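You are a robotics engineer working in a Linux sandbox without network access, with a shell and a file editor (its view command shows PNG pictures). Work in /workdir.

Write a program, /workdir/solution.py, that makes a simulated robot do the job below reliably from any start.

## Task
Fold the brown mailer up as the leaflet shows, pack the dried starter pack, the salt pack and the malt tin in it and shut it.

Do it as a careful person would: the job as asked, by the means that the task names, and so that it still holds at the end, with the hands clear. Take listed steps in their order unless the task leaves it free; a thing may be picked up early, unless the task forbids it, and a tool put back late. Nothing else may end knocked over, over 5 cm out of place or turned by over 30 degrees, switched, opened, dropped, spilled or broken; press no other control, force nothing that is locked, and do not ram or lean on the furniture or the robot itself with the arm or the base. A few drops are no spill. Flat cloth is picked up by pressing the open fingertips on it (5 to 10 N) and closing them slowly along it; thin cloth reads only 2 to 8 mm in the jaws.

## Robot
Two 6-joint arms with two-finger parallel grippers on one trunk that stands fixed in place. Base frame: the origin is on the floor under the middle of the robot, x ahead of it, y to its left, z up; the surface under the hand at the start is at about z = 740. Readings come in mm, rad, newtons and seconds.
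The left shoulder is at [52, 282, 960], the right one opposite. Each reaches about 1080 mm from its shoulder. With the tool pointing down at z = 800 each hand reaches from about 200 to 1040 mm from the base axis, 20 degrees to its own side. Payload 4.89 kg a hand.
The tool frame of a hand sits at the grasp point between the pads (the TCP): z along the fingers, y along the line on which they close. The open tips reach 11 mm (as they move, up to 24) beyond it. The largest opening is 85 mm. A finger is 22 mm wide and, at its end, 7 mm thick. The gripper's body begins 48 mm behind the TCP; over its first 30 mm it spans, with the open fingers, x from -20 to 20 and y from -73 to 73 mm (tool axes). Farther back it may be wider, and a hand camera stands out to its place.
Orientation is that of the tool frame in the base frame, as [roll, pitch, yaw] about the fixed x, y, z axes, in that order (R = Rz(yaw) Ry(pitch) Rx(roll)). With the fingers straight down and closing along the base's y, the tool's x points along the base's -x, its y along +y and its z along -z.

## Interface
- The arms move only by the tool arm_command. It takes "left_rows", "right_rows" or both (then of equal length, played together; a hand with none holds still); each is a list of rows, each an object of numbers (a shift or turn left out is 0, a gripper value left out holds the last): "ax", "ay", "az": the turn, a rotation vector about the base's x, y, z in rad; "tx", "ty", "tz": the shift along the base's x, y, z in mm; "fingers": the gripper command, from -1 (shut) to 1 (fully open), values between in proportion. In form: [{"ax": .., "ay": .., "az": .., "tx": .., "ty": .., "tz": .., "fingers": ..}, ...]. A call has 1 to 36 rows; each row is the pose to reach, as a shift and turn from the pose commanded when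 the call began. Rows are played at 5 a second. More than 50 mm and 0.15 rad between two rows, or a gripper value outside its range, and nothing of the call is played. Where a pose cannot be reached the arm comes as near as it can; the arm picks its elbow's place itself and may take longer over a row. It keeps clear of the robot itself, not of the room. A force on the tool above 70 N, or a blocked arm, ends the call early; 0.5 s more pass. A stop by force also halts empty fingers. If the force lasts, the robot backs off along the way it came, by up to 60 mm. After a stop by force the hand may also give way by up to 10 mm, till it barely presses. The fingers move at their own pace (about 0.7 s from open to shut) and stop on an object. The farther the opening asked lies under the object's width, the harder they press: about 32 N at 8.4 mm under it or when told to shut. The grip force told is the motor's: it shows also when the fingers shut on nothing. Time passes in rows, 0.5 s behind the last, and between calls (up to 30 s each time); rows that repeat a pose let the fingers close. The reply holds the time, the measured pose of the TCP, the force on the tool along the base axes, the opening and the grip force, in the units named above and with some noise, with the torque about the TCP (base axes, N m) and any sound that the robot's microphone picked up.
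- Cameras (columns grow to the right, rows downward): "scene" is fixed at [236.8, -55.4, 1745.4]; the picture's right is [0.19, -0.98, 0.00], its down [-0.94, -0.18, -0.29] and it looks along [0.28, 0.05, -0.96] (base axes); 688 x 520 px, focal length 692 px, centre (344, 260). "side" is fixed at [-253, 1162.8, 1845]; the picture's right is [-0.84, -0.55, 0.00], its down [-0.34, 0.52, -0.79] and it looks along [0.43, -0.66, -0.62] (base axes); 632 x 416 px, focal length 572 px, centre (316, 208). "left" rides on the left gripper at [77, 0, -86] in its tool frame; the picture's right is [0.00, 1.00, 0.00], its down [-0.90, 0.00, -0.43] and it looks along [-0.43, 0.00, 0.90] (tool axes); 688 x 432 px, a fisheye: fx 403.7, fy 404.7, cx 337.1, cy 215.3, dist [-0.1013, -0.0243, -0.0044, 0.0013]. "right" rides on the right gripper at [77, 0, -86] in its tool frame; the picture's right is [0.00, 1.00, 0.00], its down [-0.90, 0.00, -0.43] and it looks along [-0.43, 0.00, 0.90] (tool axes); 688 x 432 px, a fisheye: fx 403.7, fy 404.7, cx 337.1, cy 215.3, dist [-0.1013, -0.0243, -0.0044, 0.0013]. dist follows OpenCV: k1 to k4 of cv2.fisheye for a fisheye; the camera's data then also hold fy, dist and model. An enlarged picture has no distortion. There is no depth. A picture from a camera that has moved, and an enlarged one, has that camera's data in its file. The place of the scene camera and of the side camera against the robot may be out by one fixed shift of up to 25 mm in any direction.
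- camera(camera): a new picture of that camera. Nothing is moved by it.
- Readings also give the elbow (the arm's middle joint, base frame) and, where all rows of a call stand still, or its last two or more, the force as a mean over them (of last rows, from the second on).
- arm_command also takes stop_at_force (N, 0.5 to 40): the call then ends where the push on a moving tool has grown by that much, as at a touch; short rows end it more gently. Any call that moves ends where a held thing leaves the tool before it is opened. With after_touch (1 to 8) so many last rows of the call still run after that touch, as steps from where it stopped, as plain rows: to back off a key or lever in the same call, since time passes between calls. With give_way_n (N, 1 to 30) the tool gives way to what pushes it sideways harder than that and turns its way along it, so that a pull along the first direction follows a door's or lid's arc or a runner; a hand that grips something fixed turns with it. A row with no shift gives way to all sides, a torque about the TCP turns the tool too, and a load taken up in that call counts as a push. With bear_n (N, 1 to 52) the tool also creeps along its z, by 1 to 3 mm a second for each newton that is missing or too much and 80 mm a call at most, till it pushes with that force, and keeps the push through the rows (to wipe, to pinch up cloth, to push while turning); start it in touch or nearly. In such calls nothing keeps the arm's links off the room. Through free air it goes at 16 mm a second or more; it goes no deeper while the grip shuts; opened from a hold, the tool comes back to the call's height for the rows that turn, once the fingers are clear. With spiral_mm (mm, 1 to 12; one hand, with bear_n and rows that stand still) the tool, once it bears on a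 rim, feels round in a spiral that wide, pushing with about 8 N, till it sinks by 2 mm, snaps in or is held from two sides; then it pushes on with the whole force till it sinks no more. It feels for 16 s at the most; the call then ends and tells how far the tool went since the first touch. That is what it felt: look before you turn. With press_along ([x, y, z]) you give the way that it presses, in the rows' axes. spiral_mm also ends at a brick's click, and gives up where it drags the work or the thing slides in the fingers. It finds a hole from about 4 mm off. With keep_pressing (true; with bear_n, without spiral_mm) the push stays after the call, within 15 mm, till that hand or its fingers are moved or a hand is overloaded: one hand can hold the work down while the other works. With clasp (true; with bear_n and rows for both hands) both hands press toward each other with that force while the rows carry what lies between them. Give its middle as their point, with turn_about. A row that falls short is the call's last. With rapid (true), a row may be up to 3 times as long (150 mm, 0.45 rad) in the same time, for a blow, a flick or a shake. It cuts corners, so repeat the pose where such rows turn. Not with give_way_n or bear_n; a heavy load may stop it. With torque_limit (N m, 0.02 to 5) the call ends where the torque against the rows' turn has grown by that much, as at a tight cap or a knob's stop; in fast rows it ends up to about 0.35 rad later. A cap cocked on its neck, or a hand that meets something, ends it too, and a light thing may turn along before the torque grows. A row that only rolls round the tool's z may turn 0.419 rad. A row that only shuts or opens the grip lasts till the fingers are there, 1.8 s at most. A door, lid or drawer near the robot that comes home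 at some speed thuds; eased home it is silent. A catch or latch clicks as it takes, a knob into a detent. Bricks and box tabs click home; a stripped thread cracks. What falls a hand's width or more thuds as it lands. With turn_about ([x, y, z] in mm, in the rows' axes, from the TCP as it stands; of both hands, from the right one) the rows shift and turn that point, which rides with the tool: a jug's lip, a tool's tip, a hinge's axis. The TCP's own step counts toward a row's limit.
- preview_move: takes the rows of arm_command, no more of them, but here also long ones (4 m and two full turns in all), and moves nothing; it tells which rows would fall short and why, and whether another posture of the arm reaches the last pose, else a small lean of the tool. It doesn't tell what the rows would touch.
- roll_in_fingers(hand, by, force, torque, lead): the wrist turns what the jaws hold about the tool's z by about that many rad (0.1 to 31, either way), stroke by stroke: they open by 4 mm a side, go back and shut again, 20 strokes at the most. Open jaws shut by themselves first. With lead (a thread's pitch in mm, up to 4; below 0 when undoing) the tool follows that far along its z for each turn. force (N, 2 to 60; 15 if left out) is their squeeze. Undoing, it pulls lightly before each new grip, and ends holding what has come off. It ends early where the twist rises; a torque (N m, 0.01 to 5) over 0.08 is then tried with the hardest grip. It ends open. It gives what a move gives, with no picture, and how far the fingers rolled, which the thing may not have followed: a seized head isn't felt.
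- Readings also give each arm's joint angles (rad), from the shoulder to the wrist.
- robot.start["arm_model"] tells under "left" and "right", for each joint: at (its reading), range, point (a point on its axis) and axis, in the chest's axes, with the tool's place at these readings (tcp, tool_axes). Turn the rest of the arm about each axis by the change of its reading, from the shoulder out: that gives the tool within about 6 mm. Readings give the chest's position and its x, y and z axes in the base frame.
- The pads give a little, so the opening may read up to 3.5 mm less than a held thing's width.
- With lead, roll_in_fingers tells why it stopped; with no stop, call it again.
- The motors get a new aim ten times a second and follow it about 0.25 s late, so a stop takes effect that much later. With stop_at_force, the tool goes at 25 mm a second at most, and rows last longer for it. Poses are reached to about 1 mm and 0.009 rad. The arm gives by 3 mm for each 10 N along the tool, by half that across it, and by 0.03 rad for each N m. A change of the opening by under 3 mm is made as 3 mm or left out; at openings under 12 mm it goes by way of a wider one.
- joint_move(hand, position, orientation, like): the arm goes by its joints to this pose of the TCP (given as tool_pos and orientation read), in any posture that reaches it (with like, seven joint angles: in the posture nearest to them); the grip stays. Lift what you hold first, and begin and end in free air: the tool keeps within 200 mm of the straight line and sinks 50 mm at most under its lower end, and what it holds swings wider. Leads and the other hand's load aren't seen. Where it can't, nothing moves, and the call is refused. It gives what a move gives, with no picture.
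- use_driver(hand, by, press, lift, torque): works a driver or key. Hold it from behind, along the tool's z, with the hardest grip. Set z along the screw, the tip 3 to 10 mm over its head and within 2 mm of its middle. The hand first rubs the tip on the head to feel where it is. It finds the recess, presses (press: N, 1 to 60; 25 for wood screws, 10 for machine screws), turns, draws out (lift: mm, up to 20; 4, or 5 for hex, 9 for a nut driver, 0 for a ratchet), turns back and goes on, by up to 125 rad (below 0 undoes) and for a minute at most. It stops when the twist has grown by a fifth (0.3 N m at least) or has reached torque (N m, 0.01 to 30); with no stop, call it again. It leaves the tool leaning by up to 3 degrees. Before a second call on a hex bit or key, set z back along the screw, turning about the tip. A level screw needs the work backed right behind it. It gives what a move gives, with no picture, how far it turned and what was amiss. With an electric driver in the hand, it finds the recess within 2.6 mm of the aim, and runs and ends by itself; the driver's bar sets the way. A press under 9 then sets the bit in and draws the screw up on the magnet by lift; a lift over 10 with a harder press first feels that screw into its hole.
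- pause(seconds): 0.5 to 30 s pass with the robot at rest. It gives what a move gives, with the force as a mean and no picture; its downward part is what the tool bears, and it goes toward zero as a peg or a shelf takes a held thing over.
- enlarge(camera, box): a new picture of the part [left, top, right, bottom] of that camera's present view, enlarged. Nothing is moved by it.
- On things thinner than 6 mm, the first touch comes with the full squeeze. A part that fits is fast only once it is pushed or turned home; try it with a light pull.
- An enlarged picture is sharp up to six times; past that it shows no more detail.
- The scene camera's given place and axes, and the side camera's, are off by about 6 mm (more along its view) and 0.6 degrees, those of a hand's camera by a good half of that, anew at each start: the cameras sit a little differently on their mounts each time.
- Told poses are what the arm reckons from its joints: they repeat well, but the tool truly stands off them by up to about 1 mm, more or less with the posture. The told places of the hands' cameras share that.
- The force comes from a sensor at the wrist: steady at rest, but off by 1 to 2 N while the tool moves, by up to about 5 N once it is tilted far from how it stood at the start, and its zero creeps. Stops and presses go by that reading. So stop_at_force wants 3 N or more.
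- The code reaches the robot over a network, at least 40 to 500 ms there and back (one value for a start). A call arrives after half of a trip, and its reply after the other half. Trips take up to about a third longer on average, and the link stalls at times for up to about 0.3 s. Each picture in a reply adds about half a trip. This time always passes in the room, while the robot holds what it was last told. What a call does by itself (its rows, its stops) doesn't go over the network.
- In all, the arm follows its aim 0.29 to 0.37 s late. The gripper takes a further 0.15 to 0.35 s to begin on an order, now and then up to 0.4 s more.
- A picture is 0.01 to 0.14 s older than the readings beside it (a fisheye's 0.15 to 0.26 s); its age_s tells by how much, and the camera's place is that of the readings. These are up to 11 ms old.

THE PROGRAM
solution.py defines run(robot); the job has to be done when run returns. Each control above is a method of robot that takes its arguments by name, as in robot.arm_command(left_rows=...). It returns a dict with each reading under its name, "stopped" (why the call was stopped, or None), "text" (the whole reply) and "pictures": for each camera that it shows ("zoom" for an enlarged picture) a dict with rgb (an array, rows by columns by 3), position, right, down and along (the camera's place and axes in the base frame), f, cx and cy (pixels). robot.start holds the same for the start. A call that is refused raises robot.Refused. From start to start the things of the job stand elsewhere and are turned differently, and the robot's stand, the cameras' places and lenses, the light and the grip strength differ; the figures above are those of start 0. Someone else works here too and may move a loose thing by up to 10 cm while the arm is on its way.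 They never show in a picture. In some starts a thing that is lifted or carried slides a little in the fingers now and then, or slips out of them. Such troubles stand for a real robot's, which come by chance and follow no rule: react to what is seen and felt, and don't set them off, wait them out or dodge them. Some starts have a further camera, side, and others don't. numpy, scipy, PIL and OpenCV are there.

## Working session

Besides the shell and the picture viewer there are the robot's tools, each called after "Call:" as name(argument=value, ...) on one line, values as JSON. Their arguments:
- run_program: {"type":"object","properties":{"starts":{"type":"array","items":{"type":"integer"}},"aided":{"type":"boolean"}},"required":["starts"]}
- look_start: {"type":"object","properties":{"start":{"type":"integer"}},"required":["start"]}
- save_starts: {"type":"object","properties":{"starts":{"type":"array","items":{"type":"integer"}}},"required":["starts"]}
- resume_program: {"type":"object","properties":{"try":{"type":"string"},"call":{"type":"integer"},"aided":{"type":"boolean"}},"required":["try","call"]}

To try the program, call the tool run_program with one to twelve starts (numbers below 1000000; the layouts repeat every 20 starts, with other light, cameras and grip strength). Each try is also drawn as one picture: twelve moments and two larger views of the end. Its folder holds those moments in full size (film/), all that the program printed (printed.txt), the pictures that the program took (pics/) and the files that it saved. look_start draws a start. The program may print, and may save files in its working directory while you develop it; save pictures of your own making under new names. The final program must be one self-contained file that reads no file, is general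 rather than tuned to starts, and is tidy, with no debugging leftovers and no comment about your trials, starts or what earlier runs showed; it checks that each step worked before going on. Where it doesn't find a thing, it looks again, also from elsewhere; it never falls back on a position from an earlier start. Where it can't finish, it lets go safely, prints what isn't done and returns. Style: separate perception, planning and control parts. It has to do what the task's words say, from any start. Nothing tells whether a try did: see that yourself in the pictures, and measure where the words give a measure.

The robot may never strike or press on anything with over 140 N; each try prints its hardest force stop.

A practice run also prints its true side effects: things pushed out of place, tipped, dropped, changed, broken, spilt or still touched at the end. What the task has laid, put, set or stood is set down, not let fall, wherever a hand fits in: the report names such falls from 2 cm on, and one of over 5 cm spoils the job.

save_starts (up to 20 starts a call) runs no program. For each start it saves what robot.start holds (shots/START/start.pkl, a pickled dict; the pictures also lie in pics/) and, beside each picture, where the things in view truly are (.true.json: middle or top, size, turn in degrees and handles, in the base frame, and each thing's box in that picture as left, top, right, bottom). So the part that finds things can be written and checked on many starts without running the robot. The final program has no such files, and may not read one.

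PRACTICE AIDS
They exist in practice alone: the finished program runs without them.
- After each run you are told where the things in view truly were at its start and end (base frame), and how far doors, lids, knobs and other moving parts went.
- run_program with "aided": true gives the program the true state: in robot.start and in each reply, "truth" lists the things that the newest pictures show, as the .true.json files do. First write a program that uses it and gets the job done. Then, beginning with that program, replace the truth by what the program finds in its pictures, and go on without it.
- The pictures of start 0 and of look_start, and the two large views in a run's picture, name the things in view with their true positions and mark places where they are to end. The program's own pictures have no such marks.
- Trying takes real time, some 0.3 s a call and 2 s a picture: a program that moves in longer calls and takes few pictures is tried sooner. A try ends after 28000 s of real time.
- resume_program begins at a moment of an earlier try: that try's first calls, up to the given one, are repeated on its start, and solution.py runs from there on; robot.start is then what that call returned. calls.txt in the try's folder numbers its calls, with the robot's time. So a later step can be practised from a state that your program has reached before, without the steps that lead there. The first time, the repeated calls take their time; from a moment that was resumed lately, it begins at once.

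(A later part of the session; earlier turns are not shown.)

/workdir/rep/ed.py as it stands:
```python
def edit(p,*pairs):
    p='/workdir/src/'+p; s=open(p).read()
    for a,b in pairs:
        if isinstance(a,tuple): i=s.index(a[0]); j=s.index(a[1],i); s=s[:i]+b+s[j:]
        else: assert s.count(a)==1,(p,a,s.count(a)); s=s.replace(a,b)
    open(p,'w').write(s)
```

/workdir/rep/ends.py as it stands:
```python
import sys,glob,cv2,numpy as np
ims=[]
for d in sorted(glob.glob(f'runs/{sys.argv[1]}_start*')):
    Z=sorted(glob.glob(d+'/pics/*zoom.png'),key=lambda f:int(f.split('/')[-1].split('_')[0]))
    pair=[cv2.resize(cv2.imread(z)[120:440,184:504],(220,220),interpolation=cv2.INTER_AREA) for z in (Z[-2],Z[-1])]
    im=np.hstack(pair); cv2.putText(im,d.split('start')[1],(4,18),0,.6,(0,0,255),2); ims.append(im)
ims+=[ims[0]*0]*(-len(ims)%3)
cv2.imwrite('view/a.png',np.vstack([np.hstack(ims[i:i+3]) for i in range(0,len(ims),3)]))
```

```bash
cd /workdir; ./mk; grep -n -B14 -A8 "70 N" runs/062_start315/log.txt | cut -c1-250 | head -50; for s in 315 192 193 196 202 208; do echo == $s; grep -E "inside|shove|!!" runs/062_start$s/log.txt | cut -c1-110; done; python3 rep/ends.py 062
```

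```text
1-  21 t 47 map edge 284 back 752 {'malt': ['382 -258 -90'], 'drie': ['510 -120 -100'], 'salt': ['635 -128 -175']} sc 0.69,0.35,0.32,1.21,0.48,0.36,0.86,0.43,0.39
2-  21 t 47 gauged 438 126 -106  [[-9.5, -34.0, 4.0, -0.1, -0.0, 0.1], [0.5, -1.2, 0.7, -0.0, 0.0, 0.0], [-0.5, 1.5, -1.0, -0.0, -0.2, 0.1]] 
3-  21 t 47 plan right 28 [ 4.3 -2.5 -8.7] 
4-  25 t 59   hold_down left L[-4.6 -8.3 45.6] w0.0  
5-  29 t 66 look 438 125 -106 L1455  sc 0.40
6:  39 t 80     > stopped in row 2 (left hand): the force on the tool passed its limit at 70 N (the readings are from after the stop); the commanded pose is now the measured one 
7:  39 t 80 !! prise_front_wall the right hand was stopped: stopped in row 2 (left hand): the force on the tool passed its limit at 70 N (the readings are from after the stop); the commanded pose is now the measured one L[ 0.4 -0.5  5. ] w0.0 
8-  46 t 98 look 442 124 -105 L1705  sc 0.96
9-  46 t 98 plan right 28 [ 4.3 -2.5 -8.7] 
10-  50 t108   hold_down left L[-4.5 -8.8 48.9] w0.0  
11-  54 t116 look 442 123 -105 L1120  sc 0.41
12-  68 t141   prise_front_wall right L[-2.1  3.2 44.9] w0.0  
13-  75 t158 look 446 122 -105 L1630  sc 0.96
14-  78 t158 map edge 284 back 752 {'malt': ['380 -258 -90'], 'drie': ['510 -120 -100'], 'salt': ['632 -128 -175']} sc 0.69,0.35,0.32,1.21,0.47,0.35,0.85,0.42,0.38
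15-  78 t158 station walls 392 206 -90 
== 315
  39 t 80 !! prise_front_wall the right hand was stopped: stopped in row 2 (left hand): the force on the tool 
 297 t601 !! pick something was in the fingers' way  
 304 t611 inside drie None [] sc 0.13
 329 t647 inside drie -22 -0 2 [] sc 1.17
 330 t647 inside drie -22 -0 2 [] sc 1.17
 336 t666   shove    
 341 t670 inside drie -46 -1 2 [] sc 1.24
 363 t708 inside salt 22 -2 2 [] sc 0.83
 364 t708 inside salt 22 -2 2 [] sc 0.83
 370 t726   shove    
 375 t730 inside salt 52 -1 2 [] sc 0.74
 396 t761 inside malt 2 0 0 [] sc 0.68
== 192
 287 t588 inside drie -22 -0 2 [] sc 1.23
 288 t588 inside drie -22 -0 2 [] sc 1.23
 294 t607   shove    
 299 t612 inside drie -50 1 -2 [] sc 1.15
 310 t631 !! put the thing slipped out of the fingers  
 316 t639 inside salt None [] sc -0.12
 341 t679 inside salt 22 0 2 [] sc 0.84
 342 t679 inside salt 22 0 2 [] sc 0.84
 348 t697   shove    
 353 t702 inside salt 44 1 -6 [] sc 0.63
 374 t734 inside malt -0 2 -0 [] sc 0.68
== 193
 290 t662 inside drie -22 -2 -2 [] sc 1.20
 291 t662 inside drie -22 -2 -2 [] sc 1.20
 297 t683   shove    
 302 t689 inside drie -50 -0 -2 [] sc 1.23
 324 t730 inside salt 22 0 2 [] sc 0.85
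 325 t730 inside salt 22 0 2 [] sc 0.85
 331 t750   shove    
 336 t756 inside salt 54 0 2 [] sc 0.82
 357 t792 inside malt -2 2 -0 [] sc 0.71
== 196
 287 t630 inside drie -22 -2 2 [] sc 1.31
 288 t630 inside drie -22 -2 2 [] sc 1.31
 294 t650   shove    
 299 t655 inside drie -50 -2 -2 [] sc 1.18
 321 t693 inside salt 22 -2 2 [] sc 0.86
 322 t693 inside salt 22 -2 2 [] sc 0.86
 328 t712   shove    
 333 t717 inside salt 52 -2 2 [] sc 0.82
 341 t735 !! pick the thing was not where the fingers closed  
 347 t743 inside malt None [] sc 0.25
 372 t783 inside malt 0 0 -0 [] sc 0.70
== 202
 293 t636 inside drie -22 -0 -2 [] sc 1.31
 294 t636 inside drie -22 -0 -2 [] sc 1.31
 300 t656   shove    
 305 t661 inside drie -36 -0 -2 [] sc 1.27
 310 t674   shove    
 315 t679 inside drie -52 2 -6 [] sc 1.25
 337 t717 inside salt 22 0 2 [] sc 0.83
 338 t717 inside salt 22 0 2 [] sc 0.82
 344 t738   shove    
 349 t742 inside salt 52 2 6 [] sc 0.75
 370 t777 inside malt 2 0 0 [] sc 0.68
== 208
 284 t644 inside drie -22 -0 2 [] sc 1.22
 285 t644 inside drie -22 -0 2 [] sc 1.24
 291 t664   shove    
 296 t669 inside drie -48 -0 2 [] sc 1.15
 318 t709 inside salt 22 -2 2 [] sc 0.83
 319 t709 inside salt 22 -2 2 [] sc 0.84
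 325 t729   shove    
 330 t734 inside salt 52 -2 2 [] sc 0.79
 338 t753 !! pick the thing was not where the fingers closed  
 344 t759 inside malt None [] sc 0.24
 368 t799 inside malt 0 0 -0 [] sc 0.68
```

View /workdir/view/a.png

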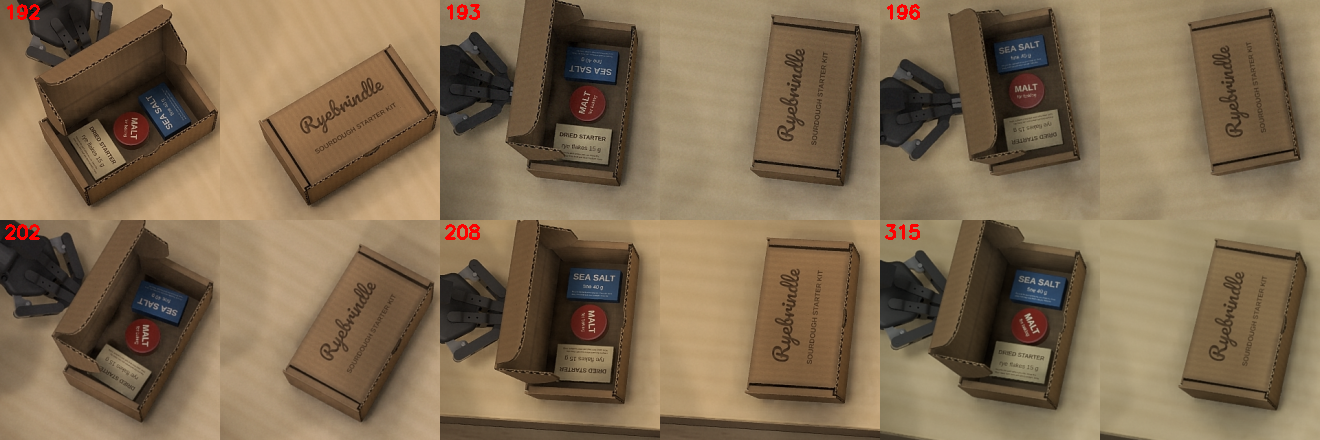

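```bash
cd /workdir; PYTHONPATH=rep python3 -c "
from ed import edit
edit('d_control.py',('f\"the {hand} hand was stopped: {stopped}\"','f\"a move of the {hand} hand ended early: {stopped}\"'))"; ./mk; python3 -m pyflakes solution.py 2>/dev/null; python3 -c "import solution" && diff runs/sol_060.py solution.py; cp solution.py runs/sol_063.py; cp -r src src_063; for s in 194 197 198 199 200 201 203 204 205 206 207 209; do ls -d runs/*_start$s 2>/dev/null; done
```

```text
579,580c579,580
<     def sees_inside(self, name, box):
<         """Whether the thing lies in the box."""
---
>     def find_inside(self, name, box):
>         """The thing's place in the box, in the box's frame, or None if it isn't in there."""
583c583,584
<         return score > 0.34 and bool(np.all(np.abs(box.local(frame.origin)[:2]) < (72, 38)))
---
>         place = box.inverse() * frame
>         return place if score > 0.34 and np.all(np.abs(place.origin[:2]) < (72, 38)) else None
955c956
<             raise Trouble(f"the {hand} hand was stopped: {stopped}")
---
>             raise Trouble(f"a move of the {hand} hand ended early: {stopped}")
1413a1415,1421
>     def enter_box(self):
>         middle = tip_at(vec(0, -2, 40), PACKING_STANCE)
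>         above, outside = out_of_box(middle)
>         self.park("right")
>         self.swing("right", outside, 0)
>         self.travel("right", [above, middle], step=35)
> 
1415,1416c1423
<         up = self.here("right").moved(vec(0, -8, 60))
<         self.park("right", [up, up.moved(vec(150, -30, 20))])
---
>         self.park("right", out_of_box(self.here("right")))
1467a1475,1480
> def out_of_box(pose):
>     """The way from a pose in the box, up past the lid and over the right wall."""
>     above = pose.moved(vec(0, -8, 60))
>     return [above, above.moved(vec(150, -30, 20))]
> 
> 
1731a1745,1746
>             if push:
>                 self.push_aside(name, vec(u + push, -2, 0))
1779c1794
<             return self.eyes.sees_inside(name, self.box)
---
>             return self.eyes.find_inside(name, self.box) is not None
1792a1808,1826
> 
>     def push_aside(self, name, goal):
>         """Where a pack lies short of its goal in the box, as after a slip, pushes it there if the hand fits behind it."""
>         folder, way = self.folder, U * np.sign(goal[0])
>         for _ in range(TRIES):
>             place = self.eyes.find_inside(name, self.box)
>             if place is None or (goal - place.origin) @ way < 12:
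>                 return
>             rear = min(place.world(thing_outline(name, 0)), key=lambda point: point @ way)
>             if rear @ way < -22:
>                 return
>             print(f"{self.steps[0][0]}: the {name} lies short of its place")
>             try:
>                 folder.enter_box()
>                 folder.shove(vec(rear[0], goal[1], 0), goal - way * THINGS[name][0] / 2)
>                 folder.leave_box()
>                 self.look()
>             except Trouble:
>                 self.look_afresh()
```

Call:
run_program(starts=[194,197,198,199,200,201,203,204,205,206,207,209])

```text
start 194: the program ran to its end; ended at 1022 s after 438 calls; force stops 0; side effects: none; picture: runs/063_start194/film.png
truly, at the start (base frame, mm): brown mailer middle [492.0, 61.0, 741.0], turned -103.0 degrees; dried starter pack middle [350.0, -181.0, 748.0], turned -8.0 degrees; brown mailer inside top [496.0, 61.0, 743.0], turned -103.0 degrees; salt pack middle [361.0, -266.0, 748.0], turned 61.0 degrees; malt tin middle [685.0, -149.0, 748.0], turned -5.0 degrees; leaflet middle [804.0, -490.0, 873.0], turned -90.0 degrees; brown mailer left outer wall middle [519.0, 183.0, 741.0], turned to -0.0 degrees (shut 90.0, open 0.0); brown mailer left wall top middle [526.0, 216.0, 741.0], turned to -0.0 degrees (shut 90.0, open 0.0); brown mailer left inner wall middle [533.0, 248.0, 741.0], turned to -0.0 degrees (shut 90.0, open 0.0); lid disc middle [590.0, -360.0, 750.0], turned -90.0 degrees; brown mailer left back ear middle [595.0, 154.0, 741.0], turned to 0.0 degrees (shut 90.0, open 0.0); brown mailer left front ear middle [438.0, 189.0, 741.0], turned to -0.0 degrees (shut 90.0, open 0.0); raisin jar middle [525.0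, -490.0, 799.0], turned -90.0 degrees; brown mailer back wall middle [572.0, 44.0, 741.0], turned to -0.0 degrees (shut 90.0, open 0.0); brown mailer left lid wing middle [673.0, 128.0, 741.0], turned to 0.0 degrees (shut 90.0, open 0.0); brown mailer front wall middle [412.0, 79.0, 741.0], turned to 0.0 degrees (shut 90.0, open 0.0)
truly, at the end (base frame, mm): brown mailer middle [433.0, 218.0, 741.0], turned 1.0 degrees; dried starter pack middle [382.0, 218.0, 751.0], turned 90.0 degrees; brown mailer inside top [433.0, 222.0, 743.0], turned 1.0 degrees; salt pack middle [487.0, 218.0, 751.0], turned 91.0 degrees; malt tin middle [435.0, 216.0, 751.0], turned 82.0 degrees; airlock bell middle [405.0, -540.0, 755.0], turned -90.0 degrees; raisin jar middle [525.0, -490.0, 799.0], turned -90.0 degrees; airlock block middle [590.0, -620.0, 750.0], turned -90.0 degrees; bored bung middle [405.0, -445.0, 749.0], turned -90.0 degrees; stoneware weight middle [405.0, -360.0, 752.0], turned -90.0 degrees; jar seal middle [495.0, -350.0, 745.0], turned -90.0 degrees; lid disc middle [590.0, -360.0, 750.0], turned -90.0 degrees
truly, parts that move: brown mailer left outer wall turns from 90 (shut) to 0 (open) degrees: -0 at the start, -0 to 90.4 on the way, 89.6 at the end; brown mailer left wall top turns from 90 (shut) to 0 (open) degrees: -0 at the start, -0 to 99.4 on the way, 93.4 at the end; brown mailer left inner wall turns from 90 (shut) to 0 (open) degrees: -0 at the start, -0 to 109.4 on the way, 85.9 at the end; brown mailer left back ear turns from 90 (shut) to 0 (open) degrees: 0 at the start, -1.1 to 149 on the way, 89.5 at the end; brown mailer left front ear turns from 90 (shut) to 0 (open) degrees: -0 at the start, -20.7 to 156.8 on the way, 89.4 at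 the end; brown mailer back wall turns from 90 (shut) to 0 (open) degrees: -0 at the start, -0 to 91.3 on the way, 91.1 at the end; brown mailer left lid wing turns from 90 (shut) to 0 (open) degrees: 0 at the start, -1.3 to 158.1 on the way, 90.8 at the end; brown mailer front wall turns from 90 (shut) to 0 (open) degrees: 0 at the start, 0 to 145.5 on the way, 89.3 at the end
The mailer is folded, packed and shut.

start 197: the program ran to its end; ended at 875 s after 436 calls; force stops 0; side effects: none; picture: runs/063_start197/film.png
truly, at the start (base frame, mm): brown mailer middle [352.0, 225.0, 741.0], turned -91.0 degrees; dried starter pack middle [280.0, -66.0, 748.0], turned -133.0 degrees; brown mailer inside top [356.0, 225.0, 743.0], turned -91.0 degrees; salt pack middle [403.0, -46.0, 748.0], turned -62.0 degrees; malt tin middle [516.0, -57.0, 748.0], turned 0.0 degrees; brown mailer left lid wing middle [516.0, 326.0, 741.0], turned to 0.0 degrees (shut 90.0, open 0.0); lid disc middle [490.0, -210.0, 750.0], turned -90.0 degrees; brown mailer right lid wing middle [512.0, 118.0, 741.0], turned to 0.0 degrees (shut 90.0, open 0.0); brown mailer left back ear middle [434.0, 336.0, 741.0], turned to 0.0 degrees (shut 90.0, open 0.0); jar seal middle [395.0, -200.0, 745.0], turned -90.0 degrees; leaflet middle [756.0, 227.0, 873.0], turned -91.0 degrees; brown mailer left inner wall middle [355.0, 416.0, 741.0], turned to -0.0 degrees (shut 90.0, open 0.0); brown mailer right back ear middle [430.0, 111.0, 741.0], turned to 0.0 degrees (shut 90.0, open 0.0); leaflet middle [704.0, -340.0, 873.0], turned -90.0 degrees; brown mailer right inner wall middle [348.0, 35.0, 741.0], turned to -0.0 degrees (shut 90.0, open 0.0); brown mailer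 left wall top middle [355.0, 383.0, 741.0], turned to -0.0 degrees (shut 90.0, open 0.0)
truly, at the end (base frame, mm): brown mailer middle [416.0, 219.0, 741.0], turned 0.0 degrees; brown mailer inside top [416.0, 223.0, 743.0], turned 0.0 degrees; salt pack middle [469.0, 219.0, 751.0], turned 90.0 degrees; malt tin middle [419.0, 217.0, 751.0], turned 90.0 degrees; airlock block middle [490.0, -470.0, 750.0], turned -90.0 degrees; mill deck middle [440.0, -893.0, 758.0], turned -90.0 degrees; yellow t-shirt middle [442.0, 839.0, 766.0], its own corners (two of the hem, then the upper outer ends) [[460.0, 831.0, 741.0], [426.0, 890.0, 741.0], [404.0, 926.0, 745.0], [508.0, 766.0, 741.0]], the middle of its top edge [442.0, 954.0, 741.0], 24% lying open; deck rest middle [440.0, -893.0, 746.0], turned -90.0 degrees; notched side panel middle [564.0, -902.0, 783.0], turned -90.0 degrees; plain back panel middle [600.0, -902.0, 783.0], turned -90.0 degrees; raisin jar middle [425.0, -340.0, 799.0], turned -90.0 degrees; notched side panel middle [636.0, -902.0, 783.0], turned -90.0 degrees; airlock bell middle [305.0, -390.0, 755.0], turned -90.0 degrees; panel rack middle [600.0, -902.0, 750.0], turned -90.0 degrees
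truly, parts that move: brown mailer left lid wing turns from 90 (shut) to 0 (open) degrees: 0 at the start, -1.3 to 159.8 on the way, 91.8 at the end; brown mailer right lid wing turns from 90 (shut) to 0 (open) degrees: 0 at the start, 0 to 157.7 on the way, 90.3 at the end; brown mailer left back ear turns from 90 (shut) to 0 (open) degrees: 0 at the start, -1.2 to 150.5 on the way, 89.5 at the end; brown mailer left inner wall turns from 90 (shut) to 0 (open) degrees: -0 at the start, -0 to 109.6 on the way, 84.7 at the end; brown mailer right back ear turns from 90 (shut) to 0 (open) degrees: 0 at the start, -2.9 to 148.4 on the way, 89.5 at the end; brown mailer right inner wall turns from 90 (shut) to 0 (open) degrees: -0 at the start, -0 to 109.7 on the way, 85.4 at the end; brown mailer left wall top turns from 90 (shut) to 0 (open) degrees: -0 at the start, -0 to 99.3 on the way, 94.6 at the end; brown mailer right wall top turns from 90 (shut) to 0 (open) degrees: -0 at the start, -0.6 to 99.3 on the way, 93.9 at the end
The mailer is folded, packed and shut.

start 198: the program ran to its end; ended at 857 s after 433 calls; force stops 0; side effects: none; picture: runs/063_start198/film.png
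truly, at the start (base frame, mm): brown mailer middle [449.0, 197.0, 741.0], turned 132.0 degrees; dried starter pack middle [245.0, -171.0, 748.0], turned 161.0 degrees; brown mailer inside top [446.0, 195.0, 743.0], turned 132.0 degrees; salt pack middle [328.0, -99.0, 748.0], turned -178.0 degrees; malt tin middle [502.0, -42.0, 748.0], turned 90.0 degrees; leaflet middle [744.0, 222.0, 873.0], turned -88.0 degrees; leaflet middle [704.0, -390.0, 873.0], turned -90.0 degrees; lid disc middle [490.0, -260.0, 750.0], turned -90.0 degrees; brown mailer front wall middle [510.0, 252.0, 741.0], turned to 0.0 degrees (shut 90.0, open 0.0); raisin jar middle [425.0, -390.0, 799.0], turned -90.0 degrees; jar seal middle [395.0, -250.0, 745.0], turned -90.0 degrees; brown mailer right front ear middle [434.0, 335.0, 741.0], turned to -0.0 degrees (shut 90.0, open 0.0); brown mailer left front ear middle [584.0, 168.0, 741.0], turned to -0.0 degrees (shut 90.0, open 0.0); brown mailer right outer wall middle [366.0, 290.0, 741.0], turned to -0.0 degrees (shut 90.0, open 0.0); stoneware weight middle [305.0, -260.0, 752.0], turned -90.0 degrees; brown mailer left outer wall middle [532.0, 105.0, 741.0], turned to -0.0 degrees (shut 90.0, open 0.0)
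truly, at the end (base frame, mm): brown mailer middle [454.0, 218.0, 741.0], turned 0.0 degrees; brown mailer inside top [454.0, 222.0, 743.0], turned 0.0 degrees; salt pack middle [509.0, 217.0, 751.0], turned -90.0 degrees; malt tin middle [458.0, 217.0, 751.0], turned 176.0 degrees; airlock block middle [490.0, -520.0, 750.0], turned -90.0 degrees; raisin jar middle [425.0, -390.0, 799.0], turned -90.0 degrees; yellow t-shirt middle [442.0, 789.0, 766.0], its own corners (two of the hem, then the upper outer ends) [[460.0, 781.0, 741.0], [426.0, 840.0, 741.0], [404.0, 876.0, 745.0], [508.0, 716.0, 741.0]], the middle of its top edge [442.0, 904.0, 741.0], 24% lying open; airlock bell middle [305.0, -440.0, 755.0], turned -90.0 degrees; mill deck middle [440.0, -943.0, 758.0], turned -90.0 degrees; deck rest middle [440.0, -943.0, 746.0], turned -90.0 degrees; notched side panel middle [564.0, -952.0, 783.0], turned -90.0 degrees; plain back panel middle [600.0, -952.0, 783.0], turned -90.0 degrees; leaflet middle [704.0, -390.0, 873.0], turned -90.0 degrees; notched side panel middle [636.0, -952.0, 783.0], turned -90.0 degrees; bored bung middle [305.0, -345.0, 749.0], turned -90.0 degrees; panel rack middle [600.0, -952.0, 750.0], turned -90.0 degrees
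truly, parts that move: brown mailer front wall turns from 90 (shut) to 0 (open) degrees: 0 at the start, 0 to 143.7 on the way, 89.3 at the end; brown mailer right front ear turns from 90 (shut) to 0 (open) degrees: -0 at the start, -16.1 to 156.1 on the way, 89.4 at the end; brown mailer left front ear turns from 90 (shut) to 0 (open) degrees: -0 at the start, -16.1 to 157.1 on the way, 89.4 at the end; brown mailer right outer wall turns from 90 (shut) to 0 (open) degrees: -0 at the start, -0 to 90.4 on the way, 89.6 at the end; brown mailer left outer wall turns from 90 (shut) to 0 (open) degrees: -0 at the start, -0 to 90.4 on the way, 89.6 at the end; brown mailer left inner wall turns from 90 (shut) to 0 (open) degrees: -0 at the start, -0 to 109.6 on the way, 84.9 at the end; brown mailer left lid wing turns from 90 (shut) to 0 (open) degrees: 0 at the start, -1.4 to 160.6 on the way, 91.7 at the end; brown mailer left wall top turns from 90 (shut) to 0 (open) degrees: -0 at the start, -0 to 99 on the way, 94.4 at the end
The mailer is folded, packed and shut.

start 199: the program ran to its end; ended at 935 s after 444 calls; force stops 0; side effects: none; picture: runs/063_start199/film.png
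truly, at the start (base frame, mm): brown mailer middle [297.0, 175.0, 741.0], turned -90.0 degrees; dried starter pack middle [323.0, -165.0, 748.0], turned 4.0 degrees; brown mailer inside top [301.0, 175.0, 743.0], turned -90.0 degrees; salt pack middle [487.0, -152.0, 748.0], turned -68.0 degrees; malt tin middle [515.0, -10.0, 748.0], turned 152.0 degrees; leaflet middle [704.0, -390.0, 873.0], turned -90.0 degrees; lid disc middle [490.0, -260.0, 750.0], turned -90.0 degrees; brown mailer left lid wing middle [459.0, 280.0, 741.0], turned to 0.0 degrees (shut 90.0, open 0.0); brown mailer tuck flap middle [536.0, 176.0, 741.0], turned to -0.0 degrees (shut 90.0, open 0.0); raisin jar middle [425.0, -390.0, 799.0], turned -90.0 degrees; jar seal middle [395.0, -250.0, 745.0], turned -90.0 degrees; brown mailer lid middle [460.0, 175.0, 741.0], turned to -0.0 degrees (shut 90.0, open 0.0); leaflet middle [743.0, 99.0, 873.0], turned -96.0 degrees; brown mailer left back ear middle [377.0, 288.0, 741.0], turned to 0.0 degrees (shut 90.0, open 0.0); brown mailer back wall middle [379.0, 175.0, 741.0], turned to -0.0 degrees (shut 90.0, open 0.0); airlock block middle [490.0, -520.0, 750.0], turned -90.0 degrees
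truly, at the end (base frame, mm): brown mailer middle [417.0, 218.0, 741.0], turned 0.0 degrees; dried starter pack middle [367.0, 218.0, 751.0], turned 90.0 degrees; brown mailer inside top [417.0, 222.0, 743.0], turned 0.0 degrees; salt pack middle [470.0, 221.0, 751.0], turned 97.0 degrees; malt tin middle [420.0, 216.0, 751.0], turned -116.0 degrees; airlock block middle [490.0, -520.0, 750.0], turned -90.0 degrees; raisin jar middle [425.0, -390.0, 799.0], turned -90.0 degrees; yellow t-shirt middle [442.0, 789.0, 766.0], its own corners (two of the hem, then the upper outer ends) [[460.0, 781.0, 741.0], [426.0, 840.0, 741.0], [404.0, 876.0, 745.0], [508.0, 716.0, 741.0]], the middle of its top edge [442.0, 904.0, 741.0], 24% lying open; airlock bell middle [305.0, -440.0, 755.0], turned -90.0 degrees; mill deck middle [440.0, -943.0, 758.0], turned -90.0 degrees; deck rest middle [440.0, -943.0, 746.0], turned -90.0 degrees; notched side panel middle [564.0, -952.0, 783.0], turned -90.0 degrees; plain back panel middle [600.0, -952.0, 783.0], turned -90.0 degrees; leaflet middle [704.0, -390.0, 873.0], turned -90.0 degrees; notched side panel middle [636.0, -952.0, 783.0], turned -90.0 degrees; bored bung middle [305.0, -345.0, 749.0], turned -90.0 degrees
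truly, parts that move: brown mailer left lid wing turns from 90 (shut) to 0 (open) degrees: 0 at the start, -1.4 to 158.5 on the way, 90.2 at the end; brown mailer tuck flap turns from 90 (shut) to 0 (open) degrees: -0 at the start, -0.7 to 114.3 on the way, 88.1 at the end; brown mailer lid turns from 90 (shut) to 0 (open) degrees: -0 at the start, -2.3 to 91.5 on the way, 91.5 at the end; brown mailer left back ear turns from 90 (shut) to 0 (open) degrees: 0 at the start, -1.2 to 149.7 on the way, 89.5 at the end; brown mailer back wall turns from 90 (shut) to 0 (open) degrees: -0 at the start, -0.1 to 91.3 on the way, 91.1 at the end; brown mailer right lid wing turns from 90 (shut) to 0 (open) degrees: 0 at the start, 0 to 159.3 on the way, 90.9 at the end; brown mailer left outer wall turns from 90 (shut) to 0 (open) degrees: -0 at the start, -0 to 90.4 on the way, 89.6 at the end; brown mailer left wall top turns from 90 (shut) to 0 (open) degrees: -0 at the start, -0 to 99.5 on the way, 93.6 at the end
The mailer is folded, packed and shut.

start 200: the program ran to its end; ended at 928 s after 431 calls; force stops 0; side effects: none; picture: runs/063_start200/film.png
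truly, at the start (base frame, mm): brown mailer middle [428.0, 206.0, 741.0], turned -155.0 degrees; dried starter pack middle [306.0, -229.0, 748.0], turned 21.0 degrees; brown mailer inside top [430.0, 202.0, 743.0], turned -155.0 degrees; salt pack middle [437.0, -138.0, 748.0], turned -87.0 degrees; malt tin middle [525.0, -181.0, 748.0], turned 129.0 degrees; brown mailer left inner wall middle [602.0, 285.0, 741.0], turned to -0.0 degrees (shut 90.0, open 0.0); brown mailer left wall top middle [572.0, 271.0, 741.0], turned to -0.0 degrees (shut 90.0, open 0.0); brown mailer left outer wall middle [541.0, 257.0, 741.0], turned to -0.0 degrees (shut 90.0, open 0.0); leaflet middle [753.0, 144.0, 873.0], turned -88.0 degrees; leaflet middle [704.0, -440.0, 873.0], turned -90.0 degrees; brown mailer left front ear middle [497.0, 326.0, 741.0], turned to -0.0 degrees (shut 90.0, open 0.0); brown mailer left back ear middle [564.0, 179.0, 741.0], turned to 0.0 degrees (shut 90.0, open 0.0); lid disc middle [490.0, -310.0, 750.0], turned -90.0 degrees; brown mailer left lid wing middle [591.0, 101.0, 741.0], turned to 0.0 degrees (shut 90.0, open 0.0); brown mailer front wall middle [394.0, 280.0, 741.0], turned to 0.0 degrees (shut 90.0, open 0.0); brown mailer back wall middle [462.0, 131.0, 741.0], turned to -0.0 degrees (shut 90.0, open 0.0)
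truly, at the end (base frame, mm): brown mailer middle [432.0, 220.0, 741.0], turned 1.0 degrees; dried starter pack middle [383.0, 219.0, 751.0], turned -89.0 degrees; brown mailer inside top [432.0, 224.0, 743.0], turned 1.0 degrees; salt pack middle [485.0, 219.0, 751.0], turned 91.0 degrees; malt tin middle [436.0, 217.0, 751.0], turned -139.0 degrees; airlock block middle [490.0, -570.0, 750.0], turned -90.0 degrees; raisin jar middle [425.0, -440.0, 799.0], turned -90.0 degrees; airlock bell middle [305.0, -490.0, 755.0], turned -90.0 degrees; yellow t-shirt middle [442.0, 739.0, 766.0], its own corners (two of the hem, then the upper outer ends) [[460.0, 731.0, 741.0], [426.0, 790.0, 741.0], [404.0, 826.0, 745.0], [508.0, 666.0, 741.0]], the middle of its top edge [442.0, 854.0, 741.0], 24% lying open; leaflet middle [704.0, -440.0, 873.0], turned -90.0 degrees; bored bung middle [305.0, -395.0, 749.0], turned -90.0 degrees; mill deck middle [440.0, -993.0, 758.0], turned -90.0 degrees; deck rest middle [440.0, -993.0, 746.0], turned -90.0 degrees; notched side panel middle [564.0, -1002.0, 783.0], turned -90.0 degrees
truly, parts that move: brown mailer left inner wall turns from 90 (shut) to 0 (open) degrees: -0 at the start, -0 to 109 on the way, 84.9 at the end; brown mailer left wall top turns from 90 (shut) to 0 (open) degrees: -0 at the start, -0 to 99.2 on the way, 94.4 at the end; brown mailer left outer wall turns from 90 (shut) to 0 (open) degrees: -0 at the start, -0 to 90.4 on the way, 89.6 at the end; brown mailer left front ear turns from 90 (shut) to 0 (open) degrees: -0 at the start, -13.9 to 155.8 on the way, 89.4 at the end; brown mailer left back ear turns from 90 (shut) to 0 (open) degrees: 0 at the start, -1.1 to 150.5 on the way, 89.5 at the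 end; brown mailer left lid wing turns from 90 (shut) to 0 (open) degrees: 0 at the start, -1.3 to 156.6 on the way, 90.4 at the end; brown mailer front wall turns from 90 (shut) to 0 (open) degrees: 0 at the start, 0 to 143.1 on the way, 89.3 at the end; brown mailer back wall turns from 90 (shut) to 0 (open) degrees: -0 at the start, -0 to 91.3 on the way, 91.1 at the end
The mailer is folded, packed and shut.

start 201: the program ran to its end; ended at 983 s after 436 calls; force stops 0; side effects: none; picture: runs/063_start201/film.png
truly, at the start (base frame, mm): brown mailer middle [558.0, 77.0, 741.0], turned 34.0 degrees; dried starter pack middle [604.0, -110.0, 748.0], turned 169.0 degrees; brown mailer inside top [556.0, 80.0, 743.0], turned 34.0 degrees; salt pack middle [504.0, -219.0, 748.0], turned -39.0 degrees; malt tin middle [591.0, -244.0, 748.0], turned 177.0 degrees; lid disc middle [590.0, -410.0, 750.0], turned -90.0 degrees; jar seal middle [495.0, -400.0, 745.0], turned -90.0 degrees; stoneware weight middle [405.0, -410.0, 752.0], turned -90.0 degrees; raisin jar middle [525.0, -540.0, 799.0], turned -90.0 degrees; bored bung middle [405.0, -495.0, 749.0], turned -90.0 degrees; brown mailer back wall middle [512.0, 144.0, 741.0], turned to -0.0 degrees (shut 90.0, open 0.0); brown mailer right back ear middle [605.0, 207.0, 741.0], turned to 0.0 degrees (shut 90.0, open 0.0); brown mailer right outer wall middle [660.0, 147.0, 741.0], turned to -0.0 degrees (shut 90.0, open 0.0); brown mailer lid middle [466.0, 211.0, 741.0], turned to -0.0 degrees (shut 90.0, open 0.0); brown mailer front wall middle [604.0, 9.0, 741.0], turned to 0.0 degrees (shut 90.0, open 0.0); brown mailer left back ear middle [420.0, 80.0, 741.0], turned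 to 0.0 degrees (shut 90.0, open 0.0)
truly, at the end (base frame, mm): brown mailer middle [457.0, 219.0, 741.0], turned 0.0 degrees; dried starter pack middle [406.0, 218.0, 751.0], turned -90.0 degrees; brown mailer inside top [457.0, 223.0, 743.0], turned 0.0 degrees; salt pack middle [510.0, 216.0, 751.0], turned 90.0 degrees; malt tin middle [458.0, 217.0, 751.0], turned -99.0 degrees; airlock bell middle [405.0, -590.0, 755.0], turned -90.0 degrees; raisin jar middle [525.0, -540.0, 799.0], turned -90.0 degrees; airlock block middle [590.0, -670.0, 750.0], turned -90.0 degrees; bored bung middle [405.0, -495.0, 749.0], turned -90.0 degrees; stoneware weight middle [405.0, -410.0, 752.0], turned -90.0 degrees; jar seal middle [495.0, -400.0, 745.0], turned -90.0 degrees; lid disc middle [590.0, -410.0, 750.0], turned -90.0 degrees; leaflet middle [804.0, -540.0, 873.0], turned -90.0 degrees
truly, parts that move: brown mailer back wall turns from 90 (shut) to 0 (open) degrees: -0 at the start, -0 to 91.3 on the way, 91.1 at the end; brown mailer right back ear turns from 90 (shut) to 0 (open) degrees: 0 at the start, -3.5 to 151.3 on the way, 89.5 at the end; brown mailer right outer wall turns from 90 (shut) to 0 (open) degrees: -0 at the start, -1 to 90.4 on the way, 89.6 at the end; brown mailer lid turns from 90 (shut) to 0 (open) degrees: -0 at the start, -2.5 to 90.6 on the way, 90.6 at the end; brown mailer front wall turns from 90 (shut) to 0 (open) degrees: 0 at the start, 0 to 142.7 on the way, 89.3 at the end; brown mailer left back ear turns from 90 (shut) to 0 (open) degrees: 0 at the start, -1.1 to 151 on the way, 89.5 at the end; brown mailer left front ear turns from 90 (shut) to 0 (open) degrees: -0 at the start, -13.1 to 157.8 on the way, 89.4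 at the end; brown mailer left inner wall turns from 90 (shut) to 0 (open) degrees: -0 at the start, -0 to 110.1 on the way, 85.6 at the end
The mailer is folded, packed and shut.

start 203: the program ran to its end; ended at 942 s after 438 calls; force stops 0; side effects: none; picture: runs/063_start203/film.png
truly, at the start (base frame, mm): brown mailer middle [460.0, 281.0, 741.0], turned 1.0 degrees; dried starter pack middle [476.0, -79.0, 748.0], turned 37.0 degrees; brown mailer inside top [460.0, 285.0, 743.0], turned 1.0 degrees; salt pack middle [432.0, 39.0, 748.0], turned -177.0 degrees; malt tin middle [509.0, -169.0, 748.0], turned 22.0 degrees; brown mailer right back ear middle [572.0, 362.0, 741.0], turned to 0.0 degrees (shut 90.0, open 0.0); brown mailer right lid wing middle [563.0, 444.0, 741.0], turned to 0.0 degrees (shut 90.0, open 0.0); brown mailer back wall middle [459.0, 363.0, 741.0], turned to -0.0 degrees (shut 90.0, open 0.0); brown mailer lid middle [458.0, 443.0, 741.0], turned to -0.0 degrees (shut 90.0, open 0.0); brown mailer right outer wall middle [584.0, 282.0, 741.0], turned to -0.0 degrees (shut 90.0, open 0.0); brown mailer right wall top middle [618.0, 282.0, 741.0], turned to -0.0 degrees (shut 90.0, open 0.0); brown mailer right inner wall middle [651.0, 283.0, 741.0], turned to -0.0 degrees (shut 90.0, open 0.0); brown mailer tuck flap middle [458.0, 520.0, 741.0], turned to -0.0 degrees (shut 90.0, open 0.0); lid disc middle [590.0, -260.0, 750.0], turned -90.0 degrees; brown mailer right front ear middle [573.0, 201.0, 741.0], turned to -0.0 degrees (shut 90.0, open 0.0); brown mailer left lid wing middle [354.0, 442.0, 741.0], turned to 0.0 degrees (shut 90.0, open 0.0)
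truly, at the end (base frame, mm): brown mailer middle [415.0, 218.0, 741.0], turned 1.0 degrees; dried starter pack middle [368.0, 218.0, 751.0], turned 91.0 degrees; brown mailer inside top [415.0, 222.0, 743.0], turned 1.0 degrees; salt pack middle [470.0, 219.0, 751.0], turned -90.0 degrees; malt tin middle [420.0, 218.0, 751.0], turned 117.0 degrees; airlock bell middle [405.0, -440.0, 755.0], turned -90.0 degrees; airlock block middle [590.0, -520.0, 750.0], turned -90.0 degrees; raisin jar middle [525.0, -390.0, 799.0], turned -90.0 degrees; mill deck middle [540.0, -943.0, 758.0], turned -90.0 degrees; deck rest middle [540.0, -943.0, 746.0], turned -90.0 degrees; bored bung middle [405.0, -345.0, 749.0], turned -90.0 degrees; yellow t-shirt middle [542.0, 789.0, 766.0], its own corners (two of the hem, then the upper outer ends) [[560.0, 781.0, 741.0], [526.0, 840.0, 741.0], [504.0, 876.0, 745.0], [608.0, 716.0, 741.0]], the middle of its top edge [542.0, 904.0, 741.0], 24% lying open
truly, parts that move: brown mailer right back ear turns from 90 (shut) to 0 (open) degrees: 0 at the start, -3.1 to 149.5 on the way, 89.5 at the end; brown mailer right lid wing turns from 90 (shut) to 0 (open) degrees: 0 at the start, 0 to 157.9 on the way, 90.5 at the end; brown mailer back wall turns from 90 (shut) to 0 (open) degrees: -0 at the start, -0 to 91.3 on the way, 91.1 at the end; brown mailer lid turns from 90 (shut) to 0 (open) degrees: -0 at the start, -2.4 to 91.5 on the way, 91.5 at the end; brown mailer right outer wall turns from 90 (shut) to 0 (open) degrees: -0 at the start, -0 to 90.4 on the way, 89.6 at the end; brown mailer right wall top turns from 90 (shut) to 0 (open) degrees: -0 at the start, -0.6 to 99.2 on the way, 93.5 at the end; brown mailer right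 inner wall turns from 90 (shut) to 0 (open) degrees: -0 at the start, -0 to 109.5 on the way, 85.8 at the end; brown mailer tuck flap turns from 90 (shut) to 0 (open) degrees: -0 at the start, -0.4 to 111.2 on the way, 88.1 at the end
The mailer is folded, packed and shut.

start 204: the program ran to its end; ended at 898 s after 431 calls; force stops 0; side effects: none; picture: runs/063_start204/film.png
truly, at the start (base frame, mm): brown mailer middle [382.0, 115.0, 741.0], turned -25.0 degrees; dried starter pack middle [330.0, -101.0, 748.0], turned 0.0 degrees; brown mailer inside top [384.0, 119.0, 743.0], turned -25.0 degrees; salt pack middle [487.0, -98.0, 748.0], turned 31.0 degrees; malt tin middle [594.0, -118.0, 748.0], turned -118.0 degrees; leaflet middle [754.0, -440.0, 873.0], turned -90.0 degrees; brown mailer right lid wing middle [546.0, 218.0, 741.0], turned to 0.0 degrees (shut 90.0, open 0.0); leaflet middle [797.0, 129.0, 873.0], turned -93.0 degrees; lid disc middle [540.0, -310.0, 750.0], turned -90.0 degrees; brown mailer right back ear middle [518.0, 140.0, 741.0], turned to 0.0 degrees (shut 90.0, open 0.0); brown mailer tuck flap middle [484.0, 332.0, 741.0], turned to -0.0 degrees (shut 90.0, open 0.0); brown mailer lid middle [451.0, 262.0, 741.0], turned to -0.0 degrees (shut 90.0, open 0.0); raisin jar middle [475.0, -440.0, 799.0], turned -90.0 degrees; jar seal middle [445.0, -300.0, 745.0], turned -90.0 degrees; brown mailer back wall middle [417.0, 189.0, 741.0], turned to -0.0 degrees (shut 90.0, open 0.0); brown mailer right wall top middle [525.0, 48.0, 741.0], turned to -0.0 degrees (shut 90.0, open 0.0)
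truly, at the end (base frame, mm): brown mailer middle [433.0, 217.0, 741.0], turned 0.0 degrees; dried starter pack middle [383.0, 218.0, 751.0], turned 90.0 degrees; brown mailer inside top [433.0, 221.0, 743.0], turned 0.0 degrees; salt pack middle [487.0, 217.0, 751.0], turned 90.0 degrees; malt tin middle [437.0, 217.0, 751.0], turned -26.0 degrees; airlock block middle [540.0, -570.0, 750.0], turned -90.0 degrees; raisin jar middle [475.0, -440.0, 799.0], turned -90.0 degrees; airlock bell middle [355.0, -490.0, 755.0], turned -90.0 degrees; bored bung middle [355.0, -395.0, 749.0], turned -90.0 degrees; yellow t-shirt middle [492.0, 739.0, 766.0], its own corners (two of the hem, then the upper outer ends) [[510.0, 731.0, 741.0], [476.0, 790.0, 741.0], [454.0, 826.0, 745.0], [558.0, 666.0, 741.0]], the middle of its top edge [492.0, 854.0, 741.0], 24% lying open; mill deck middle [490.0, -993.0, 758.0], turned -90.0 degrees; leaflet middle [754.0, -440.0, 873.0], turned -90.0 degrees; deck rest middle [490.0, -993.0, 746.0], turned -90.0 degrees
truly, parts that move: brown mailer right lid wing turns from 90 (shut) to 0 (open) degrees: 0 at the start, 0 to 158.6 on the way, 91 at the end; brown mailer right back ear turns from 90 (shut) to 0 (open) degrees: 0 at the start, -3.1 to 149.1 on the way, 89.5 at the end; brown mailer tuck flap turns from 90 (shut) to 0 (open) degrees: -0 at the start, -1 to 113.6 on the way, 89.3 at the end; brown mailer lid turns from 90 (shut) to 0 (open) degrees: -0 at the start, -2.4 to 90.3 on the way, 90.3 at the end; brown mailer back wall turns from 90 (shut) to 0 (open) degrees: -0 at the start, -0.1 to 91.3 on the way, 91.2 at the end; brown mailer right wall top turns from 90 (shut) to 0 (open) degrees: -0 at the start, -0.7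 to 99.1 on the way, 94.1 at the end; brown mailer right inner wall turns from 90 (shut) to 0 (open) degrees: -0 at the start, -0 to 108.8 on the way, 85.2 at the end; brown mailer right front ear turns from 90 (shut) to 0 (open) degrees: -0 at the start, -19 to 155.4 on the way, 89.4 at the end
The mailer is folded, packed and shut.

start 205: the program ran to its end; ended at 858 s after 434 calls; force stops 0; side effects: none; picture: runs/063_start205/film.png
truly, at the start (base frame, mm): brown mailer middle [415.0, 243.0, 741.0], turned -15.0 degrees; dried starter pack middle [334.0, -53.0, 748.0], turned 18.0 degrees; brown mailer inside top [416.0, 247.0, 743.0], turned -15.0 degrees; salt pack middle [523.0, -31.0, 748.0], turned 23.0 degrees; malt tin middle [300.0, 48.0, 748.0], turned 123.0 degrees; brown mailer tuck flap middle [475.0, 475.0, 741.0], turned to -0.0 degrees (shut 90.0, open 0.0); brown mailer lid middle [456.0, 401.0, 741.0], turned to -0.0 degrees (shut 90.0, open 0.0); brown mailer right lid wing middle [557.0, 374.0, 741.0], turned to 0.0 degrees (shut 90.0, open 0.0); brown mailer left lid wing middle [355.0, 427.0, 741.0], turned to 0.0 degrees (shut 90.0, open 0.0); brown mailer back wall middle [436.0, 323.0, 741.0], turned to -0.0 degrees (shut 90.0, open 0.0); brown mailer right back ear middle [544.0, 293.0, 741.0], turned to 0.0 degrees (shut 90.0, open 0.0); lid disc middle [540.0, -210.0, 750.0], turned -90.0 degrees; jar seal middle [445.0, -200.0, 745.0], turned -90.0 degrees; brown mailer left back ear middle [327.0, 350.0, 741.0], turned to 0.0 degrees (shut 90.0, open 0.0); raisin jar middle [475.0, -340.0, 799.0], turned -90.0 degrees; brown mailer right outer wall middle [535.0, 212.0, 741.0], turned to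 -0.0 degrees (shut 90.0, open 0.0)
truly, at the end (base frame, mm): brown mailer middle [456.0, 220.0, 741.0], turned 0.0 degrees; dried starter pack middle [407.0, 221.0, 751.0], turned 90.0 degrees; brown mailer inside top [456.0, 224.0, 743.0], turned 0.0 degrees; salt pack middle [509.0, 220.0, 751.0], turned 90.0 degrees; malt tin middle [459.0, 221.0, 751.0], turned -148.0 degrees; airlock block middle [540.0, -470.0, 750.0], turned -90.0 degrees; mill deck middle [490.0, -893.0, 758.0], turned -90.0 degrees; airlock bell middle [355.0, -390.0, 755.0], turned -90.0 degrees; notched side panel middle [614.0, -902.0, 783.0], turned -90.0 degrees; yellow t-shirt middle [492.0, 839.0, 766.0], its own corners (two of the hem, then the upper outer ends) [[510.0, 831.0, 741.0], [476.0, 890.0, 741.0], [454.0, 926.0, 745.0], [558.0, 766.0, 741.0]], the middle of its top edge [492.0, 954.0, 741.0], 24% lying open; raisin jar middle [475.0, -340.0, 799.0], turned -90.0 degrees; plain back panel middle [650.0, -902.0, 783.0], turned -90.0 degrees; notched side panel middle [686.0, -902.0, 783.0], turned -90.0 degrees; panel rack middle [650.0, -902.0, 750.0], turned -90.0 degrees
truly, parts that move: brown mailer tuck flap turns from 90 (shut) to 0 (open) degrees: -0 at the start, -1 to 111.9 on the way, 88.5 at the end; brown mailer lid turns from 90 (shut) to 0 (open) degrees: -0 at the start, -2.3 to 91.1 on the way, 91.1 at the end; brown mailer right lid wing turns from 90 (shut) to 0 (open) degrees: 0 at the start, 0 to 159.3 on the way, 90.7 at the end; brown mailer left lid wing turns from 90 (shut) to 0 (open) degrees: 0 at the start, -1.4 to 158.4 on the way, 90.5 at the end; brown mailer back wall turns from 90 (shut) to 0 (open) degrees: -0 at the start, -0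 to 91.3 on the way, 91 at the end; brown mailer right back ear turns from 90 (shut) to 0 (open) degrees: 0 at the start, -3.1 to 149.6 on the way, 89.5 at the end; brown mailer left back ear turns from 90 (shut) to 0 (open) degrees: 0 at the start, -1.2 to 150.3 on the way, 89.5 at the end; brown mailer right outer wall turns from 90 (shut) to 0 (open) degrees: -0 at the start, -0 to 90.4 on the way, 89.6 at the end
The mailer is folded, packed and shut.

start 206: the program ran to its end; ended at 900 s after 444 calls; force stops 0; side effects: none; picture: runs/063_start206/film.png
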